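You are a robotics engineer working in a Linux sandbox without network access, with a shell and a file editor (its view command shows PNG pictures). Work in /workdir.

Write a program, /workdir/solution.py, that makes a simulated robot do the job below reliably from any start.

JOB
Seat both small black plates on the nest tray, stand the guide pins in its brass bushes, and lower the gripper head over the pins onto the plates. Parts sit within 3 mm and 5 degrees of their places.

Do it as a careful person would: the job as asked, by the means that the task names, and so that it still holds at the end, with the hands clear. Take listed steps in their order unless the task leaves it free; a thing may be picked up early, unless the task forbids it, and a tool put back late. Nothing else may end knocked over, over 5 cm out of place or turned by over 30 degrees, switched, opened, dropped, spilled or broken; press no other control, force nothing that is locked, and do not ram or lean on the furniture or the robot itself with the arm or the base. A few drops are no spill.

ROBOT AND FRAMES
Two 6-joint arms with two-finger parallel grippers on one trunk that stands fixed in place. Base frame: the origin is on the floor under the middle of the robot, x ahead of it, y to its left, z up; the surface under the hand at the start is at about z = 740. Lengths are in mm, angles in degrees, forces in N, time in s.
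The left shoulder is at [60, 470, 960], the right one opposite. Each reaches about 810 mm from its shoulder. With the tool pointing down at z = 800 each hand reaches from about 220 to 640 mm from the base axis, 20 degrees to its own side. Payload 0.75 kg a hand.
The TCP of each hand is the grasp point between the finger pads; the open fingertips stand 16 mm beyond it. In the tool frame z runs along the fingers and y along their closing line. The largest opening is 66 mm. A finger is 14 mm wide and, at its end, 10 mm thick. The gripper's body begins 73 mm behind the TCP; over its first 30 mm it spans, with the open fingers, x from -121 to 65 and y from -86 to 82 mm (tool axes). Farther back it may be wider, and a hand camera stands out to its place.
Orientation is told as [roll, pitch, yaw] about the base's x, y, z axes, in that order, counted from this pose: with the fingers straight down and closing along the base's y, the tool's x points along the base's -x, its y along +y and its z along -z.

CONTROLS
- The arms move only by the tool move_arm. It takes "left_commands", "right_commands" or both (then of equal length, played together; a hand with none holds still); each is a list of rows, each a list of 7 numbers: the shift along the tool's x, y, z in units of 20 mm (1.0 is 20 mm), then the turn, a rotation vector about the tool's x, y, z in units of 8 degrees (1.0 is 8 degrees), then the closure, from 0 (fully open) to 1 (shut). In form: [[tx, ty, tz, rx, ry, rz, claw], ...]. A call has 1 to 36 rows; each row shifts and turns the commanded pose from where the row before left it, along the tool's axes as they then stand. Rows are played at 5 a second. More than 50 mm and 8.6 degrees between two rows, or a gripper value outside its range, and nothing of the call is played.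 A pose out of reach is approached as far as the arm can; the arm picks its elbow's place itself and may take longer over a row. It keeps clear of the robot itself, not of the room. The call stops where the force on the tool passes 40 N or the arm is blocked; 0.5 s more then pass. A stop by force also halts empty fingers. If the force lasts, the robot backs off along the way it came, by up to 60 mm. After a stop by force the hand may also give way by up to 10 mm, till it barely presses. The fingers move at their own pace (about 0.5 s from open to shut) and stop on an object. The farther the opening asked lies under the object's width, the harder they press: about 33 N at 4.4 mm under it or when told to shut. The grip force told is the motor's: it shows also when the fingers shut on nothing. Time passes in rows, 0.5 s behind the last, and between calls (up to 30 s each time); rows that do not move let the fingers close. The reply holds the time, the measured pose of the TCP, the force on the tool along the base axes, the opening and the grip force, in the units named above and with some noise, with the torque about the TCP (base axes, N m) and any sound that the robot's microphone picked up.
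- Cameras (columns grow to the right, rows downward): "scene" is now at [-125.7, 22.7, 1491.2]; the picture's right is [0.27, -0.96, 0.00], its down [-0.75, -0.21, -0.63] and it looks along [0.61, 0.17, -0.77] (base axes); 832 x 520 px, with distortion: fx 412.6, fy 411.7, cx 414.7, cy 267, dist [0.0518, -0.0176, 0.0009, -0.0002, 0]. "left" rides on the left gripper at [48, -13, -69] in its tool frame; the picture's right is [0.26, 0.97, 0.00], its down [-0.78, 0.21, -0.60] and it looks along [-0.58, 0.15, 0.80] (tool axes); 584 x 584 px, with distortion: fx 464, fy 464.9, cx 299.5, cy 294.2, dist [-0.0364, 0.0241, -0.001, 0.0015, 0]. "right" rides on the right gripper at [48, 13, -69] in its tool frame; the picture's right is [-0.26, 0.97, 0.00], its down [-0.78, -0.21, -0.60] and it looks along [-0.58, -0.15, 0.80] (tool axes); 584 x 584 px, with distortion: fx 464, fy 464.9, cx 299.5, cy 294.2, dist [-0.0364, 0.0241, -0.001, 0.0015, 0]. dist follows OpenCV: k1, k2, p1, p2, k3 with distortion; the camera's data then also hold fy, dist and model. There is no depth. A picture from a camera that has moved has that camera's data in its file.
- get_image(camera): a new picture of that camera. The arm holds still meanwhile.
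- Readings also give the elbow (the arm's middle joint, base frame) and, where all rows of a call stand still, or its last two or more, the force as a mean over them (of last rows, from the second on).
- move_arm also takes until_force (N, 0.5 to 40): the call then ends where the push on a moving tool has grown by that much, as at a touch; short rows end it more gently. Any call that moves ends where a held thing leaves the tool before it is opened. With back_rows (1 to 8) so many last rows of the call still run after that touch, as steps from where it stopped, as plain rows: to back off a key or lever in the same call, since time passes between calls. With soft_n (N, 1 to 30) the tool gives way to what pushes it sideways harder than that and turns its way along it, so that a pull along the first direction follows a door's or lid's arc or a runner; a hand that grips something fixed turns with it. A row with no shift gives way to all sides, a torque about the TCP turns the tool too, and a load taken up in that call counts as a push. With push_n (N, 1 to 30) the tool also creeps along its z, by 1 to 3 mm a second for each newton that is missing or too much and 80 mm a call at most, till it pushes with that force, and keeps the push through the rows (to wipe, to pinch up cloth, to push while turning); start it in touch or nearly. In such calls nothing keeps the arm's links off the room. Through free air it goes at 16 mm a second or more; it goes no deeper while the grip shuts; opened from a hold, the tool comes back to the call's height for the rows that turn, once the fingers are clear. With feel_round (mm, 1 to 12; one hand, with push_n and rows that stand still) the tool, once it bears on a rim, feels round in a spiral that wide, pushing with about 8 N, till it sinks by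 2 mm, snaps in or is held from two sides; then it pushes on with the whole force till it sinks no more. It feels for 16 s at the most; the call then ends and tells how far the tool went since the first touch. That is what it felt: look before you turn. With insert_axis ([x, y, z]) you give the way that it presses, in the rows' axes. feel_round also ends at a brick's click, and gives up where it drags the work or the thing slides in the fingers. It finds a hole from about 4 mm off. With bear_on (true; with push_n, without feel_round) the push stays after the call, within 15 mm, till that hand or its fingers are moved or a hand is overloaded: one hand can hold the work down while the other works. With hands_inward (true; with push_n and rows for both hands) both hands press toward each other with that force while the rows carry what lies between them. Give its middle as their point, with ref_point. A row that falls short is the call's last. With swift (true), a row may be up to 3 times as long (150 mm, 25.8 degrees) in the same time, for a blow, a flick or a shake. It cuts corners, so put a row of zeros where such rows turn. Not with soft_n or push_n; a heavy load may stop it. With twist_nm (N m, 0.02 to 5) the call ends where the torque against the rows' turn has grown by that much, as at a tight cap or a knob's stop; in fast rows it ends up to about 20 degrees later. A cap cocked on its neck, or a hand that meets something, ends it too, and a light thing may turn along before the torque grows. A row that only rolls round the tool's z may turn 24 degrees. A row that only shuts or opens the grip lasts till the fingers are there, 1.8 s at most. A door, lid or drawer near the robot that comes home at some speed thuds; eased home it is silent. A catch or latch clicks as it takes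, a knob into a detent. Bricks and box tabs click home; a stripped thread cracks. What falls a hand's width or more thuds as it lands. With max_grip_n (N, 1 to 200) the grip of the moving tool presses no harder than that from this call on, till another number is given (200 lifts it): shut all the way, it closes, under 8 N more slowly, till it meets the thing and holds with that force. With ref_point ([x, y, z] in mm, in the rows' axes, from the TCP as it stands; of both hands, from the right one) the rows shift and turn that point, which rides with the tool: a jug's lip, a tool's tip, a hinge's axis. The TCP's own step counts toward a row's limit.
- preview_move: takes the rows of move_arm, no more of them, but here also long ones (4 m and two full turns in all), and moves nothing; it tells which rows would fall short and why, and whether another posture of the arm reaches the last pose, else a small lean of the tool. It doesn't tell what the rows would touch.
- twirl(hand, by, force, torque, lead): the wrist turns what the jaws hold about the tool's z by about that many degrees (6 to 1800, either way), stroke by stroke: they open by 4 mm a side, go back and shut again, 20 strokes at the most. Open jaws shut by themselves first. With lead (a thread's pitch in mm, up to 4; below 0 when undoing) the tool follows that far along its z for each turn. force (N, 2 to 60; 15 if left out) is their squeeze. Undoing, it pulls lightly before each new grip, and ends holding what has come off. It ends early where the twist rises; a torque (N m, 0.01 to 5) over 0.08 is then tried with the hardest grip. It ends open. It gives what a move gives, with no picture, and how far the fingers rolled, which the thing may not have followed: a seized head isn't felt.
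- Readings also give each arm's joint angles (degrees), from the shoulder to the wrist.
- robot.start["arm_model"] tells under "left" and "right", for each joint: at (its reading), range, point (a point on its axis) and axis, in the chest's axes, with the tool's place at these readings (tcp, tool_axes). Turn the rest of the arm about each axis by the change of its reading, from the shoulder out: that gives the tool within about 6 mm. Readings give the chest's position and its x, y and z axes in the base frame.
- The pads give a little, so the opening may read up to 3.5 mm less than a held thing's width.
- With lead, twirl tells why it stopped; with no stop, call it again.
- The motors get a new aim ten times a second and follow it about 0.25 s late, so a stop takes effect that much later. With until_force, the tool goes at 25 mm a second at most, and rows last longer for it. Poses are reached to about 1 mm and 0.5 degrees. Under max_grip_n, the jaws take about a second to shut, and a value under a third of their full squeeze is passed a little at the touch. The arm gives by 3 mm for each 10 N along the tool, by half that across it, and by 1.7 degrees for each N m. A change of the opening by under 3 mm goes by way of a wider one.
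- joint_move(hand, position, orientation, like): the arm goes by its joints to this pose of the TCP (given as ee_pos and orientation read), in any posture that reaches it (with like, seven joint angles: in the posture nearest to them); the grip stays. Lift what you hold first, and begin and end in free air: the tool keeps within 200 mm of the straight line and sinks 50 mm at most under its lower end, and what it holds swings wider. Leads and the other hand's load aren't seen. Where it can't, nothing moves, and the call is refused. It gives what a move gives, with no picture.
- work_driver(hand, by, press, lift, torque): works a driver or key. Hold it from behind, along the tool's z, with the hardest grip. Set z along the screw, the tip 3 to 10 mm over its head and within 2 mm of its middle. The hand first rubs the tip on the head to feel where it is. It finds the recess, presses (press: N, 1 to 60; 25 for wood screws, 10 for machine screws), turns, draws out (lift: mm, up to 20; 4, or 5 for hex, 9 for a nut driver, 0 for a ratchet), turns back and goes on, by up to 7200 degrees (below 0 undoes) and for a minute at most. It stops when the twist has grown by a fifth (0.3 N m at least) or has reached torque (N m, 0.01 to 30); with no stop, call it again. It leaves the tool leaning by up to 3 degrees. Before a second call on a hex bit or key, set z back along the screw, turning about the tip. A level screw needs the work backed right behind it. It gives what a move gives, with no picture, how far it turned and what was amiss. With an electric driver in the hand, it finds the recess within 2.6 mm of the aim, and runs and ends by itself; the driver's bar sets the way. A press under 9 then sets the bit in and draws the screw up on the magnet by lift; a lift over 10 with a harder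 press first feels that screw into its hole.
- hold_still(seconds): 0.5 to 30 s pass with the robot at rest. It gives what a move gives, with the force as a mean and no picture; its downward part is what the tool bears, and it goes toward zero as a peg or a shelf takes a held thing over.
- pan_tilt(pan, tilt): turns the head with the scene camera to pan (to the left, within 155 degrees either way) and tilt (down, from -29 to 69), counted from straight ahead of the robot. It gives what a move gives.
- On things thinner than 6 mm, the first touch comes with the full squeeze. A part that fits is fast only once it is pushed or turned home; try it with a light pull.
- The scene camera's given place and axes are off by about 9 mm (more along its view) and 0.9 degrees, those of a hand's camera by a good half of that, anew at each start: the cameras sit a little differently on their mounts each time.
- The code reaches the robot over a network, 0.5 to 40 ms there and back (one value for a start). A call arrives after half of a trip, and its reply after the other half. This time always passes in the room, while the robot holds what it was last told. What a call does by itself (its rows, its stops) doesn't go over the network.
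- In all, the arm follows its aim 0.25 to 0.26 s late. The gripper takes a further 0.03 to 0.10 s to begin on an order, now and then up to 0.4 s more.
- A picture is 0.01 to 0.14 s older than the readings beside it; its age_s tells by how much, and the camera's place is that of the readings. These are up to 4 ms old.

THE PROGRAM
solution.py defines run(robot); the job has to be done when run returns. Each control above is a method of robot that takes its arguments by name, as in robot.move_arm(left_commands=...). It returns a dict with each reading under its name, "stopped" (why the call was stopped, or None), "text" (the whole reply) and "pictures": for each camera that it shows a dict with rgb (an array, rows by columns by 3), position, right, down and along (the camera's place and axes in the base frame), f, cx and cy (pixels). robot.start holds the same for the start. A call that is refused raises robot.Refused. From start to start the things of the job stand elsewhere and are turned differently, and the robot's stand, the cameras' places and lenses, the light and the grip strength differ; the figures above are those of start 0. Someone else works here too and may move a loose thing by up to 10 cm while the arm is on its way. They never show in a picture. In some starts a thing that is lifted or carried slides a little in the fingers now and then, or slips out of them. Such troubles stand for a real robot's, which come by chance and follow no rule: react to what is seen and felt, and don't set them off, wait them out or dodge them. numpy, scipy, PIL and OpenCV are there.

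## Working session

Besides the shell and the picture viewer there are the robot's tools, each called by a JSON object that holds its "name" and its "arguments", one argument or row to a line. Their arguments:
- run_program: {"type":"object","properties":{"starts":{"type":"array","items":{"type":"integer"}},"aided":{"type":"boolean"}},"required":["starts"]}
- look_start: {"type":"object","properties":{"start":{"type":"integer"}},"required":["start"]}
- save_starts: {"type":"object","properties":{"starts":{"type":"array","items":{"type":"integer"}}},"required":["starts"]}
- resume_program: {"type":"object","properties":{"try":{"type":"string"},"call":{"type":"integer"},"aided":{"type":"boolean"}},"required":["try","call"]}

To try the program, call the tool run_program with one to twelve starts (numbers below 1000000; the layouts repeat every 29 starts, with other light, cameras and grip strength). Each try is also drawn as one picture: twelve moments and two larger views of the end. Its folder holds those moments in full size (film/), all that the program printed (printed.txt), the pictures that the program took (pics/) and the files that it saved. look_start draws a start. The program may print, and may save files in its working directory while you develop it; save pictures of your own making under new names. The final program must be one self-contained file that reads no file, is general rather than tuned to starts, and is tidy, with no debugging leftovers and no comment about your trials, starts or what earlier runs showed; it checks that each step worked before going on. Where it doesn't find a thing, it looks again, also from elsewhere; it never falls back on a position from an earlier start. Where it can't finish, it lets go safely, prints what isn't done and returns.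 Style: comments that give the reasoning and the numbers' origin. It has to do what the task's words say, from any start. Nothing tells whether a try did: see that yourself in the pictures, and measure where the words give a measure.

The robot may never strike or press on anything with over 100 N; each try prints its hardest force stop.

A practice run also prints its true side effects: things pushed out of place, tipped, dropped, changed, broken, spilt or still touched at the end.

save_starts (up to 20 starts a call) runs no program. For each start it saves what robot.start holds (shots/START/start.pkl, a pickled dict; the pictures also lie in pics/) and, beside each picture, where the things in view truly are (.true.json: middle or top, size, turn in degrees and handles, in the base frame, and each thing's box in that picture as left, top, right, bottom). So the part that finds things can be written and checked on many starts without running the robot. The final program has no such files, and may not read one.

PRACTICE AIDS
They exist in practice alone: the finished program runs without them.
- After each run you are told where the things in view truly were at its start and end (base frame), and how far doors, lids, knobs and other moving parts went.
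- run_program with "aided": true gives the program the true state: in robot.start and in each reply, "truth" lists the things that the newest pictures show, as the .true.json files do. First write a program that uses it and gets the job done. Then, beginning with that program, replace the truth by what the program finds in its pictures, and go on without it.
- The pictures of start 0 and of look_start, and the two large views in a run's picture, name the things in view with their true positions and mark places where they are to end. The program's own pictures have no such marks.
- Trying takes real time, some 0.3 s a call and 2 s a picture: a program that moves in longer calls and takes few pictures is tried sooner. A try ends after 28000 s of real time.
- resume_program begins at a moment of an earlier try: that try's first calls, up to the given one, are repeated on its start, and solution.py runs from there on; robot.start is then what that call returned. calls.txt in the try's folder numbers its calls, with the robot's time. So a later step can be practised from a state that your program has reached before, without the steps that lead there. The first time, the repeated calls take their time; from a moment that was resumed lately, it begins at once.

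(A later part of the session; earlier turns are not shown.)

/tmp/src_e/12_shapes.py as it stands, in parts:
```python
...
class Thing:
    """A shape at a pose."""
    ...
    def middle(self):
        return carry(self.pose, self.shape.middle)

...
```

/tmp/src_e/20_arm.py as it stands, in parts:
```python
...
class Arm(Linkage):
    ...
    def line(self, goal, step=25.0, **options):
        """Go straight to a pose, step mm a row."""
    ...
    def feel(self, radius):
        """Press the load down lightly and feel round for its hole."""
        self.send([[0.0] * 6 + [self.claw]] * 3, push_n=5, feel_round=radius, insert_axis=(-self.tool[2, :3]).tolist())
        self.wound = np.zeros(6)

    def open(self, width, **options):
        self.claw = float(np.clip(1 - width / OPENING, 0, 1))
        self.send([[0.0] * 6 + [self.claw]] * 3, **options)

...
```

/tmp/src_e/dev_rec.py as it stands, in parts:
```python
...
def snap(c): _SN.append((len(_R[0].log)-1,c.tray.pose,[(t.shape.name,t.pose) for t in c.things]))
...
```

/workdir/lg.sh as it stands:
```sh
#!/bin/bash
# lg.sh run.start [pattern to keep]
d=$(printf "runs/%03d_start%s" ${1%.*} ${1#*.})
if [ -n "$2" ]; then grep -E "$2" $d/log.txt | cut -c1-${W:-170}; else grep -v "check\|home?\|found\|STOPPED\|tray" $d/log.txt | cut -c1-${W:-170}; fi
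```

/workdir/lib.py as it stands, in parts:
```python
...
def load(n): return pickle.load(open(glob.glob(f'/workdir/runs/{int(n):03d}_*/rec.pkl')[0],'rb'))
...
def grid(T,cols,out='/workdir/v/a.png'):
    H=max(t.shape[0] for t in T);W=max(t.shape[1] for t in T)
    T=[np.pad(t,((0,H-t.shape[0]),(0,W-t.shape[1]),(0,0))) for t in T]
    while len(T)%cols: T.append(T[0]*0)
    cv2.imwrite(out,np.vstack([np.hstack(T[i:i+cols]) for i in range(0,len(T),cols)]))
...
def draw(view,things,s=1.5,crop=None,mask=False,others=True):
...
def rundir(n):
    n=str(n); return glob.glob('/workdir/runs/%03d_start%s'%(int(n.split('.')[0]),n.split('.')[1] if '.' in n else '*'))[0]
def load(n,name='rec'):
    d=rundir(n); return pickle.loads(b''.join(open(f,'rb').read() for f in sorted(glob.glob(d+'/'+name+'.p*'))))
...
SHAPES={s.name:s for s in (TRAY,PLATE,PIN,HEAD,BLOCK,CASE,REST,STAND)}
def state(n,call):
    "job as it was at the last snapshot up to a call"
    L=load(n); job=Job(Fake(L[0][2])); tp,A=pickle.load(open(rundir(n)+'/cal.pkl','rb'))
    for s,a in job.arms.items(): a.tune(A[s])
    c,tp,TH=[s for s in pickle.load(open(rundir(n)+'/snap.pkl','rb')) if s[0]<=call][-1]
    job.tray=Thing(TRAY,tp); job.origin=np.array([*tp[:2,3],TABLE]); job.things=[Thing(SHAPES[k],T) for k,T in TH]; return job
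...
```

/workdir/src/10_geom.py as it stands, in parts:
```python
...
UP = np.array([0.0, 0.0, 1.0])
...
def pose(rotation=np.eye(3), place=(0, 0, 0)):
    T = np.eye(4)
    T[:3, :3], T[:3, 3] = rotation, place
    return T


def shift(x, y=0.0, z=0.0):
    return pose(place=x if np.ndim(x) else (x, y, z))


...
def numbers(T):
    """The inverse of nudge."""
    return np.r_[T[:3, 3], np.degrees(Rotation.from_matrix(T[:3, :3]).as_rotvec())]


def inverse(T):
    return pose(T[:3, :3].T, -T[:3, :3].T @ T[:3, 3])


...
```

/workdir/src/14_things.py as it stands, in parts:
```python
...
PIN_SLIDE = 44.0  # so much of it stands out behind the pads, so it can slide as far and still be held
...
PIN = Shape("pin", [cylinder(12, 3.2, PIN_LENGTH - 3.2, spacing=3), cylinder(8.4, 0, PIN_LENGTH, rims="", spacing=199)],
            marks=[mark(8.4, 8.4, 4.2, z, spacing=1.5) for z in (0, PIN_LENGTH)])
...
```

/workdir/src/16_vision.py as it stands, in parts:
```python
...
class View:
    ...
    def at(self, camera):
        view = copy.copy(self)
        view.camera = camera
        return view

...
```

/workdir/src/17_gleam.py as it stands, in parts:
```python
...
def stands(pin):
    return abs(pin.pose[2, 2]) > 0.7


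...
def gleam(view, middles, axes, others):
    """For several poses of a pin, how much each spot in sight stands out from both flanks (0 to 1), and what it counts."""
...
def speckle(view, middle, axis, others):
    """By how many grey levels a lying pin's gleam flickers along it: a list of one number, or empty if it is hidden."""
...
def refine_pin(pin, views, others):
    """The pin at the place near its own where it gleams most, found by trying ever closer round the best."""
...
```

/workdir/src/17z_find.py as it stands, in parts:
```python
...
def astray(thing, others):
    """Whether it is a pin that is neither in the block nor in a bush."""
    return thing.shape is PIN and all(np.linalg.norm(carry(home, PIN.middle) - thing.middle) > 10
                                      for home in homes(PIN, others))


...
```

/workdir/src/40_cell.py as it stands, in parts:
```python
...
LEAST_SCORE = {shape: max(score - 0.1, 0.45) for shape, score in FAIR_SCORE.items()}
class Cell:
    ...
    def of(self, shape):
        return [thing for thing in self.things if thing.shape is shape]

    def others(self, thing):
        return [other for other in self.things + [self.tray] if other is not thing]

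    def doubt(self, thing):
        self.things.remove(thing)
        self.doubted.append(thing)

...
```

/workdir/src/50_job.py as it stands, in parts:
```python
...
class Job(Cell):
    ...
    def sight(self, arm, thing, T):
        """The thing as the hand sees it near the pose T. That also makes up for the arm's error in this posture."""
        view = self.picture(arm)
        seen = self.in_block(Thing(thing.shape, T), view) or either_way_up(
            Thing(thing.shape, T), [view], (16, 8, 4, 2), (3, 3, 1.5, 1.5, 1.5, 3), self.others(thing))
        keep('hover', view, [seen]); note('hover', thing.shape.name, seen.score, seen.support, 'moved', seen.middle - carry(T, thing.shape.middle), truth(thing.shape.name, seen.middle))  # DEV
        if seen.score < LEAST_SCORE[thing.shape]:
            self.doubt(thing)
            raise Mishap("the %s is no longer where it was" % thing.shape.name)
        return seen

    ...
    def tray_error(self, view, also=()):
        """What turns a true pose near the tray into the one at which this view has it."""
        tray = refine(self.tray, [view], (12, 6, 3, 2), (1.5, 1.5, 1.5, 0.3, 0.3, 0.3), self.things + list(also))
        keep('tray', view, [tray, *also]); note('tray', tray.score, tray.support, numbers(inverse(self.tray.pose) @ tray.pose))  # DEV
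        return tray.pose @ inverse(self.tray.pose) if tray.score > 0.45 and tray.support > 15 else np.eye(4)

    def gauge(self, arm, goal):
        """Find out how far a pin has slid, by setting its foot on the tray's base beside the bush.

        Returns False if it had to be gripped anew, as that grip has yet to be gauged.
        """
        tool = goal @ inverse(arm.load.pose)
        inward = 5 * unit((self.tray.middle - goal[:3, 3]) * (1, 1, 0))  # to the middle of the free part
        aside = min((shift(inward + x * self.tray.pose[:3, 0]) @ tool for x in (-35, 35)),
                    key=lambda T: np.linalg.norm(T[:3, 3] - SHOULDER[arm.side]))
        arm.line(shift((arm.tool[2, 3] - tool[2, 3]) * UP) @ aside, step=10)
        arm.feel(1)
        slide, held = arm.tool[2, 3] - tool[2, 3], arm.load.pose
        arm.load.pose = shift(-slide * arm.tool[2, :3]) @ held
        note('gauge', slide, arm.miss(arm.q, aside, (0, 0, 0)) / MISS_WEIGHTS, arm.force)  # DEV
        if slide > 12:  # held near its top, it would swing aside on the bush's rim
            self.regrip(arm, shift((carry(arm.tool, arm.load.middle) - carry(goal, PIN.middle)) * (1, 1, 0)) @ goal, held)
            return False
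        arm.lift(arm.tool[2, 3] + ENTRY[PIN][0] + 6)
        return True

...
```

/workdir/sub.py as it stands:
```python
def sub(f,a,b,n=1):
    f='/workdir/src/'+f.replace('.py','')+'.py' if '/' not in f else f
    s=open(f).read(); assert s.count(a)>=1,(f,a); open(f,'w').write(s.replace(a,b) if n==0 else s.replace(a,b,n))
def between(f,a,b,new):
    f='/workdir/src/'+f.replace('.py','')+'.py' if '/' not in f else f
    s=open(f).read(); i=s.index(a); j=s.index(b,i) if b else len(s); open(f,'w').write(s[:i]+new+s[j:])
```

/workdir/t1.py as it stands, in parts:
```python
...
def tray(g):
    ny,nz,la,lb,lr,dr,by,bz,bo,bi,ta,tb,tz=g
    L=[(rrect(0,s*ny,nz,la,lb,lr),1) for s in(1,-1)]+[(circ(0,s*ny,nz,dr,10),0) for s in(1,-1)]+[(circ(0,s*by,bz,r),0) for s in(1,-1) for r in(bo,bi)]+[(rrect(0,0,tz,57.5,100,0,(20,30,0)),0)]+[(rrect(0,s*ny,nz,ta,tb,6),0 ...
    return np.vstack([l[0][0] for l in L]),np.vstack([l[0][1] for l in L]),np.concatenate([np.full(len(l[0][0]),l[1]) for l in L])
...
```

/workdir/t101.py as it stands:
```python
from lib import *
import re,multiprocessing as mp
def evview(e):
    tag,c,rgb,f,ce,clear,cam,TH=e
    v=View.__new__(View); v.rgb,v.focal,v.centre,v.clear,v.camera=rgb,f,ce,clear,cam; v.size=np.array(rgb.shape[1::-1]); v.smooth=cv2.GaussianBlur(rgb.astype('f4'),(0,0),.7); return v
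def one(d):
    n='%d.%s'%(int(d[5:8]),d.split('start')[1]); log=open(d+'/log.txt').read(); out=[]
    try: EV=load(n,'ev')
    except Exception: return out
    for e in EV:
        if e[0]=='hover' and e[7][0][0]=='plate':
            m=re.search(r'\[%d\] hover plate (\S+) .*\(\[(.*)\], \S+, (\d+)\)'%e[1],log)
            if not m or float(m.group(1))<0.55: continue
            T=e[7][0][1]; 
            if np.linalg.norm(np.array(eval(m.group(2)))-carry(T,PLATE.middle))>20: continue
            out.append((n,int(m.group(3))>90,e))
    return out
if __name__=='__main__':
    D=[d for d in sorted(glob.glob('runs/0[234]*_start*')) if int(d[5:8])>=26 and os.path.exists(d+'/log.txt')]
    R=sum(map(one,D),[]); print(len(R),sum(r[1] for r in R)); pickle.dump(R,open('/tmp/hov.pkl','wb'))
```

```bash
cd /workdir && cp /tmp/final_v1.py solution.py; for s in 1019 3 5 8; do echo == $s; W=190 ./lg.sh 52.$s 'SLIDE|PLAN|gauge|stood|MISHAP|after|held|FELT|found pin [0-9]' | head -40; done
```

```text
== 1019
[72]   found pin 0.71 [365.3 -71.9 791. ] [   0.    -0.8 -169.3] ([363.0, -75.0, 792.0], -80.0, 0)
[72]   found pin 0.72 [315.4 -81.4 791.8] [  -1.1   -0.2 -169.3] ([313.0, -84.0, 792.0], -80.0, 0)
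[72] PLAN pin 1 0.23 ('right', 12, 12, 28)
[72] SLIDE 42
[100] held 0.30 0.30 41 w 10.90 [-0.7  0.3  0.4  0.1 -0.4 -0. ] [366.4 -72.8 944.4] ([363.0, -76.0, 902.0], -80.0, 1)
[104] held 0.36 0.36 53 w 10.90 [-0.2  0.2  0.2 -0.2 -0.2  0. ] [316.7  58.5 864.4] ([316.0, 55.0, 821.0], 79.0, 2)
[106] gauge 44.34 [-0.7  3.5 44.3  1.9 -0.9  0. ] [2.  5.6 5.7]
[106] SLIDE 36
[109] stood 0.57 89 [3.7 2.5 0.2] [285.  70. 801.] ([282.0, 67.0, 801.0], 79.0, 0)
[122] held 0.31 0.31 30 w 10.90 [-0.1  0.1  0.2 -0.1  0.1  0. ] [285.7  67.3 877. ] ([282.0, 64.0, 842.0], 79.0, 0)
[124] gauge 36.17 [ 0.5  1.1 36.2  1.5 -0.8 -1.3] [-2.6 -5.8  1.6]
[124] SLIDE 0
[127] stood 0.46 103 [2.2 2.2 0.1] [285.   67.3 800.6] ([282.0, 65.0, 801.0], 77.0, 0)
[135] held 0.64 0.64 31 w 11.30 [ 0.4  0.1  0.1  0.1  0.9 -0. ] [284.8  66.  867.2] ([282.0, 63.0, 868.0], 78.0, 0)
[137] gauge 3.39 [ 2.3  1.9  3.4  1.  -0.5 -0.6] [0.6 0.8 0.6]
[144] STOPPED row 3 (right hand): it sank and bears again, or is held from two
[144] FELT [-4.2 20.5 -3.6  1.6 -0.8  0.3] [2.1 4.4 1.4]
[150] STOPPED row 3 (right hand): it sank and bears again, or is held from two
[150] FELT [-0.1  0.6 -2.8  0.8 -0.3  0.1] [0.5 0.9 0. ]
[154] after 0.78 82 [1.  0.1 0.8] tilt 0.04 True ([315.0, 56.0, 801.0], 77.0, 0)
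[154] PLAN pin 0 0.23 ('left', 12, 12, 28)
[154] SLIDE 30
[179] held 0.51 0.51 30 w 10.40 [-0.1 -0.1  0.3  0.2 -0.4 -0. ] [315.7 -81.3 929. ] ([313.0, -85.0, 870.0], -79.0, 0)
[183] held 0.51 0.51 30 w 10.40 [ 0.1  0.4  0.2 -0.3  0.1  0.1] [319.3 223.6 878.5] ([319.0, 220.0, 821.0], 15.0, 1)
[185] gauge 63.66 [-1.6  1.6 63.7 -0.1  1.  -1. ] [-2.5 -2.8  3. ]
[185] SLIDE 0
[189] stood 0.29 100 [3.2 2.9 0. ] [282.6 226.4 800. ] ([296.0, 222.0, 812.0], 15.0, 26)
[195] MISHAP the pin fell over
== 3
[72]   found pin 0.76 [386.1  32.8 792.1] [  -0.2   -0.2 -169. ] ([386.0, 37.0, 792.0], -79.0, 0)
[72]   found pin 0.77 [336.8  23.6 792.1] [  -0.8    0.5 -169. ] ([337.0, 27.0, 792.0], -79.0, 0)
[72] PLAN pin 0 0.00 ('left', 12, 0, 28)
[72] SLIDE 42
[89] held 0.39 0.39 51 w 10.80 [-0.3  0.1 -0.2 -0.1 -0.1 -0. ] [386.3  35.  940.8] ([386.0, 39.0, 886.0], -79.0, 0)
[93] held 0.45 0.45 44 w 10.80 [ 0.2  0.2 -0.1 -0.2  0.6  0. ] [369.9 269.3 874.9] ([369.0, 272.0, 821.0], 89.0, 0)
[95] gauge 58.95 [-2.3  0.2 58.9  0.3  0.5  0.4] [-0.9 -0.3  6.2]
[95] SLIDE 36
[99] stood 0.31 104 [1.3 1.  0.1] [330.5 267.3 800.4] ([346.0, 272.0, 811.0], 100.0, 27)
[112] held 0.11 0.11 50 w 11.10 [ 0.2  0.1 -0.1  0.  -0.2  0. ] [327.1 267.7 874.7] ([344.0, 271.0, 850.0], 99.0, 27)
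[114] STOPPED row 3 (left hand): it sank and bears again, or is held from two 
[114] gauge 12.35 [ 7.  -5.1 12.3 -0.7 -0.4 -0.4] [-0.7 -0.2  0.4]
[114] SLIDE 0
[117] stood 0.22 99 [-1.1 -2.1 -0.1] [337.1 258.6 799.8] ([364.0, 257.0, 760.0], 90.0, 90)
[119] MISHAP the pin fell over
[132]   found pin 0.90 [362.  253.7 759.5] [-8.8 89.6 -6.9] ([364.0, 257.0, 760.0], 90.0, 90)
[132] PLAN pin 0 inf None
[132] PLAN pin 1 inf None
[132] PLAN pin 0 0.00 ('left', 12, 1, 28)
[132] SLIDE 30
[147] held 0.40 0.40 35 w 11.00 [ 0.   0.3  0.1 -0.3 -0.2 -0. ] [337.5  23.  925.2] ([337.0, 27.0, 896.0], -77.0, 0)
[151] held 0.55 0.55 37 w 11.00 [-0.  -0.2  0.3 -0.1  1.   0. ] [365.4 271.5 865.8] ([364.0, 275.0, 837.0], 91.0, 0)
[153] gauge 29.63 [ 2.7 -2.9 29.6 -0.8 -1.1 -1.3] [-3.   1.4  5.3]
[153] SLIDE 0
[156] stood 0.60 94 [ 2.9 -0.5  0.2] [336.6 262.6 800.2] ([335.0, 266.0, 801.0], 90.0, 0)
[164] held 0.72 0.72 35 w 11.30 [ 0.4  0.3  0.  -0.3  0.9  0. ] [337.4 262.6 866.1] ([336.0, 266.0, 867.0], 90.0, 0)
[166] gauge 0.75 [ 1.6 -2.7  0.7 -0.7 -0.5 -1. ] [-1.7  0.4  2.9]
[170] STOPPED row 3 (left hand): it sank and bears again, or is held from two 
[170] FELT [ 0.6  0.6 -0.5  1.1  0.9 -0.1] [ 1.4 -0.8  3.3]
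[174] after 0.82 83 [0.1 0.1 0.7] tilt 0.83 True ([365.0, 274.0, 801.0], 89.0, 0)
[174] PLAN pin 0 inf None
[174] SLIDE None
[183]   found pin 0.86 [361.6 250.7 759.5] [-10.   89.6  -9.7] ([364.0, 253.0, 760.0], 90.0, 90)
[183] MISHAP no hand can bring the pin to its place
[196] PLAN pin 0 inf None
[196] SLIDE ('left', array([70. ,  0.2,  0. ]))
[196] SLIDE 0
[201] MISHAP the pin is no longer where it was
[214]   found pin 0.90 [369.3 250.8 759.5] [ -8.4 -89.7   7.3] ([364.0, 253.0, 760.0], 90.0, 90)
[214] PLAN pin 0 inf None
== 5
[70]   found pin 0.76 [338.   52.  791.7] [  0.1  -0.6 171. ] ([337.0, 57.0, 792.0], -98.0, 0)
[70]   found pin 0.83 [288.7  60.  792.2] [  0.3  -0.5 171. ] ([287.0, 65.0, 792.0], -98.0, 0)
[70] PLAN pin 0 0.00 ('left', 12, 0, 28)
[70] SLIDE 42
[82] MISHAP the fingers didn't get hold of the pin
[94] PLAN pin 0 0.92 ('left', 12, 24, 28)
[94] SLIDE 30
[113] held 0.49 0.49 34 w 11.00 [ 0.2  0.  -0.   0.   0.  -0. ] [338.4  53.  927.5] ([336.0, 58.0, 898.0], -98.0, 0)
[117] held 0.56 0.56 34 w 11.00 [-0.1  0.1  0.5 -0.   0.2  0. ] [318.4 319.3 866. ] ([314.0, 324.0, 837.0], 120.0, 0)
[119] gauge 29.50 [ 4.3 -3.3 29.5 -0.5 -0.9 -0.1] [-2.1  0.  14.3]
[119] SLIDE 36
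[122] stood 0.69 106 [ 2.  -0.1  0.5] [289.8 310.7 800.8] ([285.0, 314.0, 801.0], 120.0, 0)
[134] held 0.55 0.55 37 w 11.00 [ 0.7 -0.1  0.1  0.1  1.1 -0. ] [288.1 312.6 876.2] ([284.0, 317.0, 841.0], 120.0, 0)
[136] gauge 35.46 [ 3.5 -1.3 35.5 -0.3 -0.6 -0.4] [ 0.6 -2.5  4.3]
[136] SLIDE 0
[139] stood 0.76 89 [0.5 0.4 0.5] [287.4 313.5 800.7] ([283.0, 318.0, 801.0], 120.0, 0)
[146] held 0.70 0.70 38 w 11.30 [ 0.5  0.3  0.4 -0.4  0.9  0.2] [286.8 314.5 865.3] ([282.0, 319.0, 866.0], 121.0, 1)
[148] gauge 0.11 [ 5.2 -2.6  0.1 -0.5 -1.   0.3] [-1.5 -0.3  8.9]
[152] STOPPED row 3 (left hand): it sank and bears again, or is held from two 
[152] FELT [-0.   0.2 -0.   0.3  1.8  0.1] [-1.9  0.6  2.1]
[156] after 0.79 79 [ 0.9  1.1 -0.4] tilt 0.40 True ([315.0, 324.0, 801.0], 120.0, 0)
[156] PLAN pin 0 0.00 ('left', 12, 0, 28)
[156] SLIDE 44
[177] held 0.48 0.48 47 w 11.00 [ 0.6  0.5 -0.1 -0.2 -0.2  0. ] [289.7  61.6 940.7] ([288.0, 67.0, 898.0], -98.0, 0)
[181] held 0.47 0.47 46 w 11.00 [ 0.1 -0.3  0.1  0.1  1.  -0. ] [318.1 151.4 868.2] ([315.0, 157.0, 825.0], 90.0, 1)
[183] gauge 42.04 [ 2.4 -2.5 42.  -0.9 -1.  -0.1] [-0.3 -0.1  7.7]
[183] SLIDE 0
[186] stood 0.74 100 [ 1.9 -1.6 -0. ] [287.1 151.9 801.3] ([284.0, 157.0, 801.0], 89.0, 0)
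[193] held 0.70 0.70 51 w 11.50 [ 0.5 -0.   0.2  0.1  0.3 -0. ] [285.3 152.7 865. ] ([283.0, 158.0, 865.0], 89.0, 0)
[195] gauge 0.07 [ 5.8 -1.5  0.1 -0.6 -1.2 -0.2] [-3.   4.7  7.5]
[202] STOPPED row 3 (left hand): it sank and bears again, or is held from two 
[202] FELT [16.8 -9.7 -0.6 -1.5 -1.   0.1] [-1.4  1.1  1.1]
[208] STOPPED row 3 (left hand): it sank and bears again, or is held from two 
[208] FELT [-0.5  0.1 -0.5 -0.3 -0.7  0.3] [-0.5 -1.1  1.5]
[212] after 0.84 82 [ 0.7  0.1 -0.5] tilt 0.46 True ([315.0, 156.0, 801.0], 87.0, 0)
== 8
[73]   found pin 0.73 [312.1  38.1 792.8] [ -0.6  -0.2 -24.9] ([312.0, 35.0, 792.0], -115.0, 0)
[73]   found pin 0.74 [356.9  16.9 792. ] [  0.1   0.6 -24.9] ([357.0, 14.0, 792.0], -115.0, 0)
[73] PLAN pin 0 0.00 ('left', 12, 1, 28)
[73] SLIDE 42
[89] held 0.52 0.52 37 w 10.90 [ 0.1 -0.3  0.9 -0.3 -1.  -0. ] [313.5  38.6 940. ] ([313.0, 36.0, 899.0], -115.0, 0)
[93] held 0.34 0.34 48 w 10.90 [ 0.1 -0.1  0.2 -0.1  0.6 -0. ] [364.9 276.4 868.3] ([367.0, 273.0, 828.0], -90.0, 1)
[95] gauge 39.91 [ 3.6 -2.6 39.9 -0.5 -1.  -0.6] [-0.4  0.3  7.7]
[95] SLIDE 36
[98] stood 0.58 101 [ 1.2 -0.3 -0.2] [332.8 269.6 800.7] ([334.0, 266.0, 801.0], -91.0, 0)
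[108] held 0.43 0.43 37 w 10.90 [0.8 0.  0.3 0.  0.4 0. ] [331.  270.4 874.1] ([333.0, 267.0, 839.0], -91.0, 0)
[110] gauge 36.36 [ 1.  -4.  36.4 -0.8 -0.7 -1.1] [-1.1  0.2  5.8]
[110] SLIDE 0
[113] stood 0.56 100 [ 1.  -0.2  0.4] [330.  268.5 800.4] ([331.0, 265.0, 801.0], -93.0, 0)
[120] held 0.70 0.70 38 w 11.10 [-0.   0.1  0.3 -0.4  1.1  0. ] [331.9 268.3 863.5] ([332.0, 265.0, 864.0], -93.0, 0)
[122] gauge -0.12 [ 1.5 -3.4 -0.1 -0.7 -0.4  0.7] [-2.2  2.   7.2]
[128] STOPPED row 3 (left hand): it sank and bears again, or is held from two 
[128] FELT [-0.1 -0.2 -0.6 -0.7 -0.4 -0.5] [ 0.2 -0.4  3.6]
[132] after 0.78 84 [ 0.6 -0.1  0.7] tilt 0.26 True ([365.0, 274.0, 801.0], -93.0, 0)
[132] PLAN pin 0 0.00 ('left', 12, 1, 28)
[132] SLIDE 30
[150] held 0.30 0.30 38 w 11.40 [ 0.1  0.2  0.3 -0.1 -1.  -0. ] [360.2  17.1 928.9] ([358.0, 14.0, 900.0], -116.0, 0)
[154] held 0.44 0.44 38 w 11.30 [ 0.1 -0.1 -0.2 -0.2  1.4 -0. ] [365.9 110.3 870.1] ([365.0, 106.0, 841.0], -97.0, 1)
[156] gauge 29.93 [ 0.8 -4.7 29.9 -1.2 -0.7 -0.8] [-1.   2.4  4.6]
[156] SLIDE 0
[159] stood 0.70 100 [ 0.7 -1.2  0.2] [330.7 108.7 801.2] ([330.0, 106.0, 801.0], -99.0, 0)
[167] held 0.64 0.64 50 w 11.40 [ 0.6  0.  -0.5 -0.1  0.4  0. ] [329.7 109.9 863. ] ([330.0, 106.0, 863.0], -99.0, 0)
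[169] gauge 0.12 [ 2.6 -3.6  0.1 -0.9 -0.5 -1.2] [-3.6  5.6  6.9]
[173] STOPPED row 3 (left hand): it sank and bears again, or is held from two 
[173] FELT [ 0.3 -0.4  1.9  0.7  1.1 -0.1] [-1.2  1.7 -0.7]
[177] after 0.77 82 [ 0.8  0.2 -1.5] tilt 0.61 True ([365.0, 106.0, 801.0], -100.0, 0)
```

```bash
cd /workdir && grep -n "PIN_SLIDE" src/*; W=190 ./lg.sh 52.3 'hover|SLIDE|slid|PLAN|MISHAP' | tail -32; grep -h "gauge" runs/0[345]*/log.txt | awk '{print $3}' | sort -n | awk '$1>6' | tr '\n' ' '; cat > /tmp/e1.py <<'EOF'
from t101 import *
T=[]
for e in load('52.3','ev'):
    if (e[0]=='hover' and e[1]>190) or (e[0] in('held','stood') and 90<e[1]<100):
        im=draw(evview(e),[Thing(SHAPES[k],P) for k,P in e[7]],0.8); cv2.putText(im,'%s %d'%e[:2],(5,20),0,.7,(0,255,255),2); T.append(im)
grid(T,3)
EOF
PYTHONPATH=.:$PYTHONPATH python /tmp/e1.py
```

```text
src/14_things.py:27:PIN_SLIDE = 44.0  # so much of it stands out behind the pads, so it can slide as far and still be held
src/30_room.py:78:            self.cloud = np.vstack([self.cloud, arm.load.cloud - PIN_SLIDE * arm.tool[2, :3]])
src/50_job.py:9:SPARE = {PLATE: 12.0, PIN: PIN_SLIDE - 3, HEAD: 22.0}
[77] hover pin 0.91 0 moved [-0.1  0.4 -0.9] ([386.0, 37.0, 792.0], -79.0, 0)
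[82] hover pin 0.88 0 moved [-0.1 -0.1 -0.1] ([386.0, 37.0, 792.0], -79.0, 0)
[95] SLIDE 36
[114] SLIDE 0
[119] MISHAP the pin fell over
[132] PLAN pin 0 inf None
[132] PLAN pin 1 inf None
[132] PLAN pin 0 0.00 ('left', 12, 1, 28)
[132] SLIDE 30
[137] hover pin 0.86 0 moved [ 0.4  0.3 -0.4] ([337.0, 28.0, 792.0], -77.0, 0)
[141] hover pin 0.79 0 moved [-0.3  0.5 -0.6] ([337.0, 28.0, 792.0], -77.0, 0)
[153] SLIDE 0
[174] PLAN pin 0 inf None
[174] SLIDE None
[183] MISHAP no hand can bring the pin to its place
[196] PLAN pin 0 inf None
[196] SLIDE ('left', array([70. ,  0.2,  0. ]))
[196] SLIDE 0
[201] hover pin 0.30 30 moved [7.1 0.9 0. ] ([364.0, 253.0, 760.0], 90.0, 90)
[201] MISHAP the pin is no longer where it was
[214] PLAN pin 0 inf None
[223] MISHAP no hand can bring the pin to its place
[236] PLAN pin 0 inf None
[236] SLIDE ('left', array([45. , -0.8,  0. ]))
[236] SLIDE 0
[241] hover pin 0.39 32 moved [-6.  -3.8 -0. ] ([364.0, 253.0, 760.0], 90.0, 90)
[241] MISHAP the pin is no longer where it was
[292] PLAN pin 0 inf None
[292] SLIDE ('left', array([70. , -0.5,  0. ]))
[292] SLIDE 0
[298] hover pin 0.52 34 moved [6.1 0.5 0. ] ([364.0, 253.0, 760.0], 90.0, 90)
[298] PLAN pin 0 inf None
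8.35 12.35 17.20 20.06 21.78 21.90 24.94 28.08 28.51 29.50 29.63 29.93 31.18 35.46 36.17 36.36 36.94 38.23 39.91 42.04 42.12 42.35 42.49 42.99 43.63 44.34 44.48 45.08 58.95 59.97 63.66 
```

View /workdir/v/a.png

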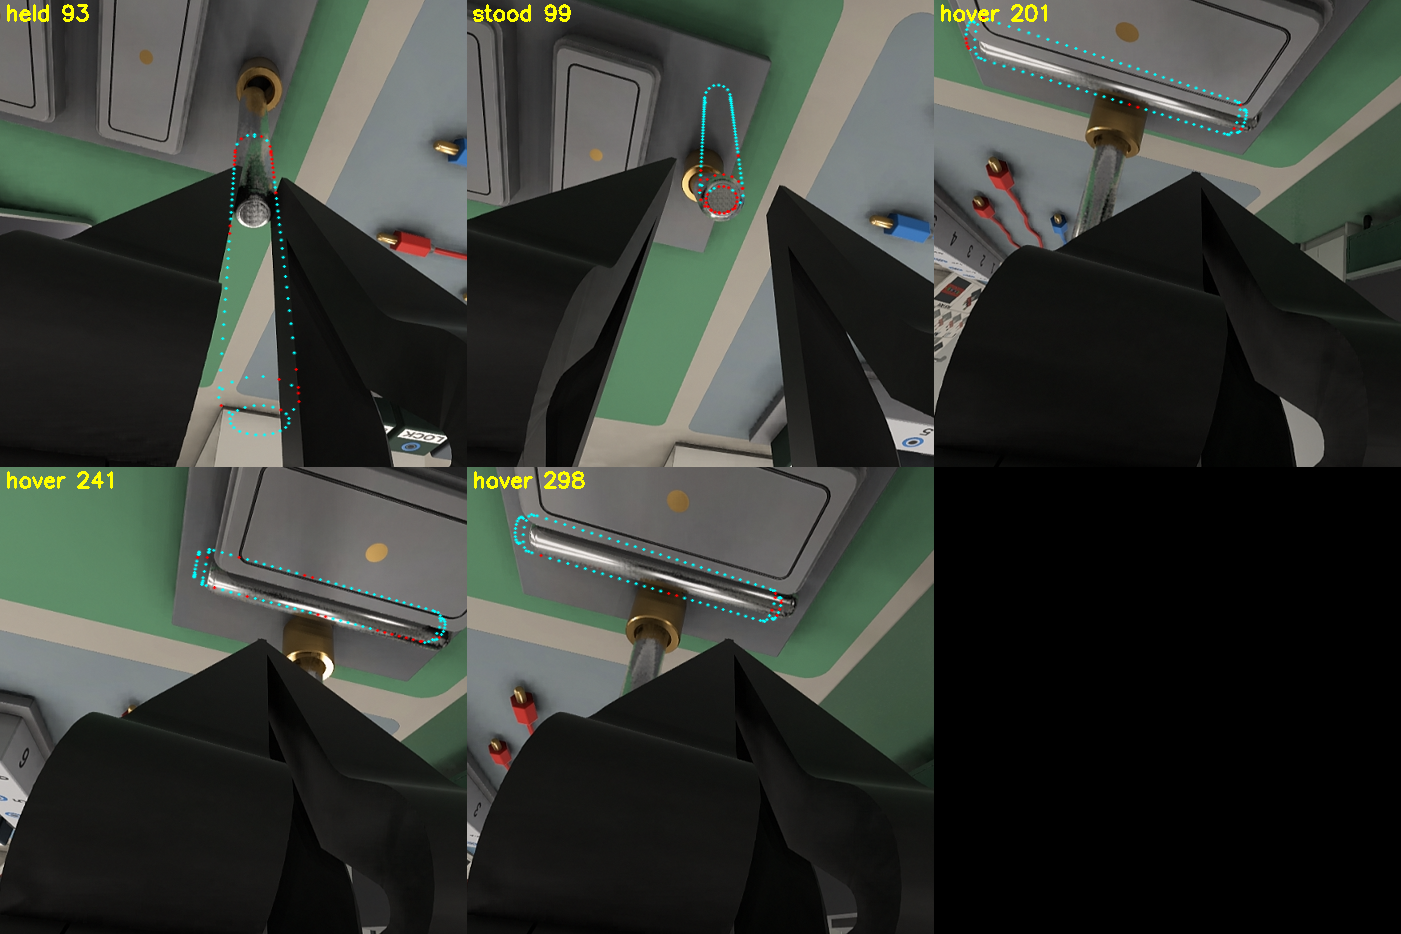

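```bash
cd /workdir && grep -H "gauge \(59\|4[0-9]\)" runs/0[345]*/log.txt | cut -c1-70; cat > /tmp/e1.py <<'EOF'
from t101 import *
n='52.3'; SN=pickle.load(open(rundir(n)+'/snap.pkl','rb')); T=[]
for e in load(n,'ev'):
    if (e[0]=='hover' and e[1]>190):
        c,tp,TH=[s for s in SN if s[0]<=e[1]][-1]
        job=state(n,e[1]); pin=[p for p in job.of(PIN) if not stands(p)][0]; O=job.others(pin)
        v=evview(e); f=refine_pin(pin,[v],O)
        E=job.tray_error(v); print(e[1],'tray error',numbers(inverse(job.tray.pose)@E@job.tray.pose))
        w=v.at(inverse(E)@v.camera); g=refine_pin(pin,[w],O)
        for x,vv in((f,v),(g,w)):
            print('  ',x.middle,x.score,speckle(vv,x.middle,x.pose[:3,2],O),gleam(vv,x.middle[None],x.pose[None,:3,2],O)[0].round(1))
        T.append(draw(w,[g,job.tray],0.8))
grid(T,3)
EOF
PYTHONPATH=.:$PYTHONPATH python /tmp/e1.py; sed -n 15,40p src/14_things.py
```

```text
runs/043_start13/log.txt:[320] gauge 59.97 [ 1.  -3.1 60.  -0.9 -0.8 -
runs/045_start52/log.txt:[198] gauge 44.48 [ 2.  -3.3 44.5 -0.9 -0.8  
runs/046_start19/log.txt:[162] gauge 42.99 [ 3.6 -4.4 43.  -0.8 -0.9 -
runs/046_start19/log.txt:[248] gauge 42.35 [ 3.8 -2.4 42.4 -0.7 -0.8 -
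runs/046_start19/log.txt:[345] gauge 42.12 [ 3.1 -2.4 42.1 -0.8 -1.2 -
runs/046_start23/log.txt:[144] gauge 42.49 [-1.  -3.5 42.5 -0.9 -0.3  
runs/046_start23/log.txt:[227] gauge 45.08 [ 0.4 -3.6 45.1 -0.5 -0.7 -
runs/046_start23/log.txt:[315] gauge 43.63 [-0.1 -1.2 43.6 -0.6 -0.6 -
runs/052_start1019/log.txt:[106] gauge 44.34 [-0.7  3.5 44.3  1.9 -0.9
runs/052_start5/log.txt:[183] gauge 42.04 [ 2.4 -2.5 42.  -0.9 -1.  -0
201 tray error [-0.51 -0.73 -0.57  0.04  0.08 -0.11]
   [368.67 251.64 759.45] 0.30412157338399154 [] [[0.  0.2 0.6 0.5 0.3 0.  0.  0.  0.2 0.4 0.7 0.9 0.9 0.  0.  0. ]]
   [370.18 252.93 759.45] 0.3591770572321756 [np.float32(7.2817535)] [[0.  0.2 0.6 0.6 0.4 0.  0.  0.  0.2 0.6 0.8 0.7 0.9 0.  0.  0. ]]
241 tray error [-0.84 -0.68  0.02  0.05  0.06 -0.19]
   [369.21 246.87 759.45] 0.39188850298523903 [] [[0.4 0.1 0.5 0.5 0.8 0.9 0.8 0.9 0.5 0.  0.  0.  0.  0.  0.  0. ]]
   [380.81 259.78 775.63] 0.16734899599371433 [np.float32(2.5979042)] [[0.1 0.  0.3 0.2 0.8 0.9 0.9 0.  0.  0.  0. ]]
298 tray error [ 0.03 -0.69  0.13  0.03 -0.05 -0.1 ]
   [370.13 251.68 759.45] 0.5222003885677883 [np.float32(9.439545)] [[0.  0.6 0.8 0.8 0.7 0.  0.  0.3 0.7 0.7 0.9 0.9 0.9 0.  0.  0.  0. ]]
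   [369.78 252.2  759.45] 0.5112477391958237 [np.float32(9.357002)] [[0.  0.5 0.8 0.8 0.7 0.  0.  0.2 0.7 0.8 0.9 0.8 0.9 0.  0.  0.  0. ]]
    lines=[mark(75, 29, 3.5, 31.3, y=y) for y in (-NEST_Y, NEST_Y)])

# Black glass with a bright bevel, and hollow within a flat rim below. The sides mirror what is round them,
# so their far edge doesn't show.
PLATE = Shape(
    "plate",
    [Prism(92.3, 46.2, 6, 0, 6.8, rims="top", spacing=4), Prism(89.8, 43.6, 4.8, 6.8, 8, rims="top", spacing=4)],
    blank=lattice((-40, -17, 8), (40, 17, 8), 3),
    underside=Shape("plate", [Prism(92.3, 46.2, 6, 0, 6.8, rims="bottom", spacing=3)],
                    marks=[mark(87.3, 41.2, 3.5, 0, spacing=9)], blank=lattice((-36, -13, 3), (36, 13, 3), 3)))
FLIP = shift(0, 0, 8) @ turn(180, 0, 0)  # turns a plate over in its own place
PIN_LENGTH = 94.0
PIN_SLIDE = 44.0  # so much of it stands out behind the pads, so it can slide as far and still be held
# Both ends taper over 3 mm. They tell where along its axis the pin is, so they get many points.
PIN = Shape("pin", [cylinder(12, 3.2, PIN_LENGTH - 3.2, spacing=3), cylinder(8.4, 0, PIN_LENGTH, rims="", spacing=199)],
            marks=[mark(8.4, 8.4, 4.2, z, spacing=1.5) for z in (0, PIN_LENGTH)])
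BLOCK = Shape("pin block", [Prism(100, 40, 0, 0, 25)])
HOLES = [shift(x, 0, 5) for x in (-25, 25)]  # where the pins stand in it
# A beam with a bush at each end, two cups bolted under it, and a block with a knob on top.
BEAM_Z, GRIP_Z = 34.0, 61.0  # the beam's underside, and the block's middle
HEAD = Shape(
    "head",
    [Prism(196, 29.8, 0, BEAM_Z, 41.7, spacing=6), Prism(43.8, 39.8, 0, 41.7, 79.8), cylinder(33.7, 79.8, 90.8, rims="top")]
    + [cylinder(21, 41.7, 53.6, x, rims="top", spacing=3) for x in (-BUSH_Y, BUSH_Y)]
    + [cylinder(21.6, 0, 2.5, x, rims="bottom", spacing=3) for x in (-NEST_Y, NEST_Y)]
    + [cylinder(12, 2.5, 47, x, rims="", spacing=99) for x in (-NEST_Y, NEST_Y)]
```

View /workdir/v/a.png

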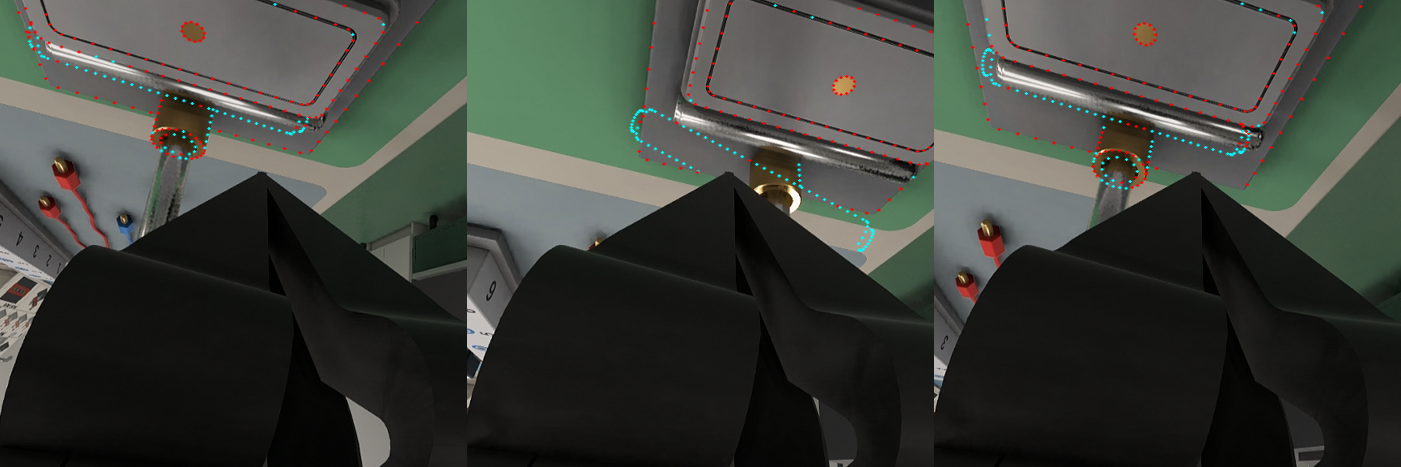

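```bash
cd /workdir && W=150 ./lg.sh 43.13 | sed -n '/^\[31[0-9]\]/,/^\[345\]/p' | head -20; cat > /tmp/e.py <<'EOF'
from sub import sub
sub('14_things','PIN_SLIDE = 44.0  # so much of it stands out behind the pads, so it can slide as far and still be held',
 'PIN_SLIDE = 60.0  # so much of it lies behind the fingertips, so it can slide as far and still be held')
sub('50_job','PIN: PIN_SLIDE - 3,','PIN: PIN_SLIDE,')
sub('50_job','''@ aside, step=10)
        arm.feel(1)
''','''@ aside, step=10)
        arm.line(shift((PIN_SLIDE + 7) * UP) @ aside, step=10)  # feeling goes 80 mm at most
        arm.feel(1)
''')
sub('50_job','''        if seen.score < LEAST_SCORE[thing.shape]:
            self.doubt(thing)
''','''        if 0.2 < seen.score < 0.6 and astray(seen, self.others(thing)):  # the hand shades the gleam in places
            return Thing(PIN, T, seen.score)
        if seen.score < LEAST_SCORE[thing.shape]:
            self.doubt(thing)
''')
EOF
PYTHONPATH=.:$PYTHONPATH python /tmp/e.py; sed -n 86,171p src/30_room.py
```

```text
[310] shut 11.10 [1.7 0.8 0.1] [-1.3  3.   2.5]
[310] moment 0.951
[313] held 0.76 0.76 53 w 11.10 [-0.5 -0.  -0.5 -0.1  0.3 -0. ] [275.5 -40.6 860.2] ([278.0, -42.0, 860.0], -81.0, 0)
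[313] PUT True 0.00 29.10 [-0.1 84.  60.5]
[318] held 0.64 0.64 54 w 11.10 [-0.2 -0.   0.4  0.   0.3 -0. ] [311.5 227.5 866. ] ([315.0, 226.0, 866.0], -90.0, 0)
[320] gauge 59.97 [ 1.  -3.1 60.  -0.9 -0.8 -0.6] [-1.8  2.1  6.3]
[327] near [ 0.3 -0.2 26.7  0.1  0.1 -0.3] [-2.5  2.7 -2.3]
[327] down [ 0.3 -0.2 26.7  0.1  0.1 -0.3] [-2.5  2.7 -2.3]
[328] FELT [ 12.8  -8.8 -50.7  -0.2  -0.3  -0.4] [0.2 0.  0.4]
[336] near [-0.9  0.1 25.1  0.   0.  -0.1] [ 1.2 -1.   0.8]
[336] down [-0.9  0.1 25.1  0.   0.  -0.1] [ 1.2 -1.   0.8]
[337] FELT [ -1.7   1.  -54.2  -0.2  -0.1   0.1] [ 2.2 -0.7  1.8]
[341] after 0.72 82 [ 0.1 -0.1 -0.7] tilt 0.40 True ([315.0, 224.0, 801.0], -90.0, 0)
[341] PLAN pin 0 0.00 ('left', 12, 0, 28)
[345] hover pin 0.68 24 moved [ 1.1 -1.5  0. ] ([285.0, 229.0, 801.0], -15.0, 0)
                and all(self.room(q, margin, floor) >= least for q in path))

    def raised(self, q, floor, outward):
        """Postures over q that are well clear. Raising the shoulder, and folding the elbow if need be, lifts any hand."""
        least = min(self.room(q, 6) - 2, 6)
        options = [q + (0, -lift, fold * lift, 0, -fold * lift / 2, 0) for lift in (0, 3, 6, 10, 15, 22, 30, 40)
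                   for fold in ((0, 1) if lift else (0,))]
        return [o for o in options if o[2] < JOINT_MAX[2] and self.room(o, 16, floor) >= 16
                and self.free(*(q, o)[::1 if outward else -1], 6, least)]

    def unburdened(self):
        """Ways to where the shoulder can rise: up by the elbow, then the hand tucked in by the wrist and the elbow."""
        arm, least = self.arm, min(self.room(self.arm.q, 6) - 2, 6)
        ways = itertools.product(range(0, 36, 5), range(0, 80, 8), range(0, 25, 6))
        for up, tuck, fold in sorted(ways, key=lambda way: np.dot(way, (2, 1, 2))):
            high = arm.q + (0, 0, -up, 0, up, 0)
            tucked = high + (0, 0, fold, 0, tuck, 0)
            if (high[2] > 16 and tucked[4] < JOINT_MAX[4] + 6 and arm.moment(tucked, arm.load) < self.moment - 0.01
                    and self.free(arm.q, high, 6, least) and self.free(high, tucked, 6, least)
                    and (not tuck or self.room(tucked, 16) > 25)):
                yield [high, tucked]

    def route(self, end, floor):
        """Joint angles to pass on the way to end, or None.

        The first and last stretch may be as tight as the ends are; the rest stays above floor.
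        """
        landings = self.raised(end, floor, False)
        for first in itertools.islice(self.unburdened(), 6):
            ways = itertools.product(self.raised(first[-1], floor, True), landings)
            for a, b in sorted(ways, key=lambda way: np.abs(way[0] - first[-1]).sum() + np.abs(way[1] - end).sum()):
                if self.free(a, b, 16, 16, floor):
                    way = [self.arm.q, *first, a, b, end]
                    return [q for before, q in zip(way, way[1:]) if (q != before).any()] or [end]
        return None

    def skimming(self, T):
        """The cost of leaving the load at this tool pose, its points that touch things, and how many are near them."""
        q, points = self.arm.solve(T, slack=4), carry(T, self.cloud)
        heights = np.maximum(points[:, 2] - 8, TABLE) + 0.5
        touching, near = (set(np.flatnonzero(self.relief.under(points, margin) > heights)) for margin in (4, 12))
        if q is None:
            return np.inf, touching, len(near)
        if q[4] < 16 or abs(q[5]) > 160:  # from here the wrist may swing against its stop, which counts as a touch
            touching.add("stop")
        moment = max(self.arm.moment(q, self.arm.load), EASY_MOMENT - 0.03)
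        return moment + 0.06 * bool(touching) + 0.02 * bool(near), touching, len(near)

    def haul(self):
        """The best way to draw the load in along the bench, or None if none eases the shoulder.

        It is the joint angles to swing aside to, and the tool's poses from there on: the cheapest path over a grid
        of shifts and turns. The load may slide away from what it touches at the outset, but meets nothing else.
        """
        arm, grid = self.arm, np.array([8.0, 8.0, 5.0])
        middle = carry(arm.tool, arm.load.middle)
        level = levelled(Thing(arm.load.shape, arm.tool @ arm.load.pose)) @ inverse(arm.load.pose)

        def tool(node):
            x, y, yaw = grid * node
            return shift(middle + (x, y, 0)) @ turn(0, 0, yaw) @ shift(-middle) @ level

        judged = functools.cache(lambda node: self.skimming(tool(node)))
        frontier, passed = [], set()
        for swing in range(-24, 25, 3):
            aside = arm.q + (swing, 0, 0, 0, 0, 0)
            moved = arm.forward(aside) @ inverse(arm.tool)
            node = tuple(np.round(np.r_[(carry(moved, middle) - middle)[:2], numbers(moved)[5]] / grid))
            lying = not swing and max(gap(level, arm.tool)) < 3.5
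            if judged(node)[0] < np.inf and (lying or not judged(node)[1] and (not swing or self.free(arm.q, aside, 8, 6))):
                heapq.heappush(frontier, (abs(swing) / 1000, swing, [node]))
        least, best = judged((0, 0, 0))[0] - 0.03, None
        while frontier and frontier[0][0] + EASY_MOMENT - 0.03 < least and len(passed) < 8000:
            cost, swing, path = heapq.heappop(frontier)
            if path[-1] in passed:
                continue
            passed.add(path[-1])
            leaving, touching, _ = judged(path[-1])
            if cost + leaving < least:
                least, best = cost + leaving, (arm.q + (swing, 0, 0, 0, 0, 0), [tool(node) for node in path])
            for step in itertools.product((-1, 0, 1), repeat=3):
                node = tuple(np.add(path[-1], step))
                if node not in passed and judged(node)[0] < np.inf and judged(node)[1] <= touching:
                    price = math.hypot(*step[:2], 1.6 * step[2]) * (1 + min(judged(node)[2], 40) / 20) / 500
                    heapq.heappush(frontier, (cost + price, swing, path + [node]))
        return best
```

```bash
cd /workdir && cat > /tmp/e1.py <<'EOF'
from lib import *
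L=load('43.13')
for c in (319,320,321):
    n,k,r=L[c]; print(c,n,{a:(b if 'commands' not in a else len(b)) for a,b in k.items()},r.get('stopped'),r['left_ee_pos'],r['time_s'])
L=load('52.8')
for c in (95,122,169):
    n,k,r=L[c]; print(c,n,{a:(b if 'commands' not in a else len(b)) for a,b in k.items()},r.get('stopped'),r['left_ee_pos'],r['time_s']-L[c-1][2]['time_s']); print(r['text'][:400])
EOF
PYTHONPATH=.:$PYTHONPATH python /tmp/e1.py; for d in runs/04[4-9]*/ runs/05*/; do [ -f $d/log.txt ] && grep -B1 gauge $d/log.txt | awk -v d=$d '/held/{h=$0} /gauge/{split(h,a,/[][]/); print d, $3, "|", a[6], "|", a[8]}'; done | awk '$2>5' | head -50
```

```text
319 move_arm {'left_commands': 5} None [278.9, 216.4, 868.4] 870.5
320 move_arm {'left_commands': 3, 'push_n': 5, 'feel_round': 1, 'insert_axis': [0.0003488109091569735, 0.001324009201640274, 0.9999990626648525]} None [281.3, 213.4, 863.9] 888.8
321 move_arm {'left_commands': 6} None [277.2, 214.3, 890.2] 890.5
95 move_arm {'left_commands': 3, 'push_n': 5, 'feel_round': 1, 'insert_axis': [-0.008913231555164767, -0.0003635504416920962, 0.9999602102755492]} None [332.5, 265.2, 843.7] 20.30000000000001
time_s: 272.1
left_ee_pos: [332.5, 265.2, 843.7]
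left_orientation: [-2.1, -0.2, 1.6]
left_force: [-0.4, 0.3, 7.7]
left_mean force: [0.56, -0.06, 5.22]
left_ft_torque: [0.22, 0.22, -0.03]
left_gripper_width: 10.9
left_gripper_force: 23.8
left_joint angles: [35.9, 10.3, 0.0, 121.6, 2.2, 46.7, 36.0]
left_elbow: [150.1, 403.3, 1245.7]
right_ee_pos: [322.6, -527.7, 1020.0]
right_orientation: [-1.0, -0.
122 move_arm {'left_commands': 3, 'push_n': 5, 'feel_round': 1, 'insert_axis': [0.003650244380049585, 0.00014557684198698745, 0.9999933272394116]} None [329.9, 264.8, 806.8] 23.69999999999999
time_s: 347.8
left_ee_pos: [329.9, 264.8, 806.8]
left_orientation: [-2.1, -0.8, 2.8]
left_force: [-2.2, 2.0, 7.2]
left_mean force: [0.25, -0.08, 4.74]
left_ft_torque: [0.11, 0.14, -0.01]
left_gripper_width: 11.1
left_gripper_force: 23.7
left_joint angles: [36.5, 15.3, 0.0, 124.1, 1.9, 38.6, 37.8]
left_elbow: [171.6, 389.2, 1233.7]
right_ee_pos: [322.3, -527.2, 1021.1]
right_orientation: [-1.1, -0.
169 move_arm {'left_commands': 3, 'push_n': 5, 'feel_round': 1, 'insert_axis': [0.007842738507826534, -0.0007529663712592963, 0.9999689617654847]} None [329.8, 106.2, 807.9] 22.30000000000001
time_s: 465.6
left_ee_pos: [329.8, 106.2, 807.9]
left_orientation: [-2.4, -0.4, 1.3]
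left_force: [-3.6, 5.6, 6.9]
left_mean force: [0.3, -0.21, 4.86]
left_ft_torque: [0.03, 0.0, 0.01]
left_gripper_width: 11.4
left_gripper_force: 24.4
left_joint angles: [52.9, 31.0, 0.0, 96.1, 1.5, 50.8, 53.3]
left_elbow: [180.7, 305.7, 1185.1]
right_ee_pos: [322.3, -527.2, 1021.3]
right_orientation: [-1.1, -0.5, -
runs/045_start48/ 31.18 |  | 
runs/045_start52/ 44.48 |  | 
runs/046_start19/ 42.99 |  | 
runs/046_start19/ 28.08 |  | 
runs/046_start19/ 42.35 |  | 
runs/046_start19/ 20.06 |  | 
runs/046_start19/ 42.12 |  | 
runs/046_start19/ 36.94 |  | 
runs/046_start23/ 42.49 |  | 
runs/046_start23/ 28.51 |  | 
runs/046_start23/ 45.08 |  | 
runs/046_start23/ 21.78 |  | 
runs/046_start23/ 43.63 |  | 
runs/046_start23/ 38.23 |  | 
runs/052_start1019/ 44.34 |  | 
runs/052_start1019/ 36.17 |  | 
runs/052_start1019/ 63.66 |  | 
runs/052_start3/ 58.95 |  | 
runs/052_start3/ 12.35 |  | 
runs/052_start3/ 29.63 |  | 
runs/052_start5/ 29.50 |  | 
runs/052_start5/ 35.46 |  | 
runs/052_start5/ 42.04 |  | 
runs/052_start8/ 39.91 |  | 
runs/052_start8/ 36.36 |  | 
runs/052_start8/ 29.93 |  | 
```

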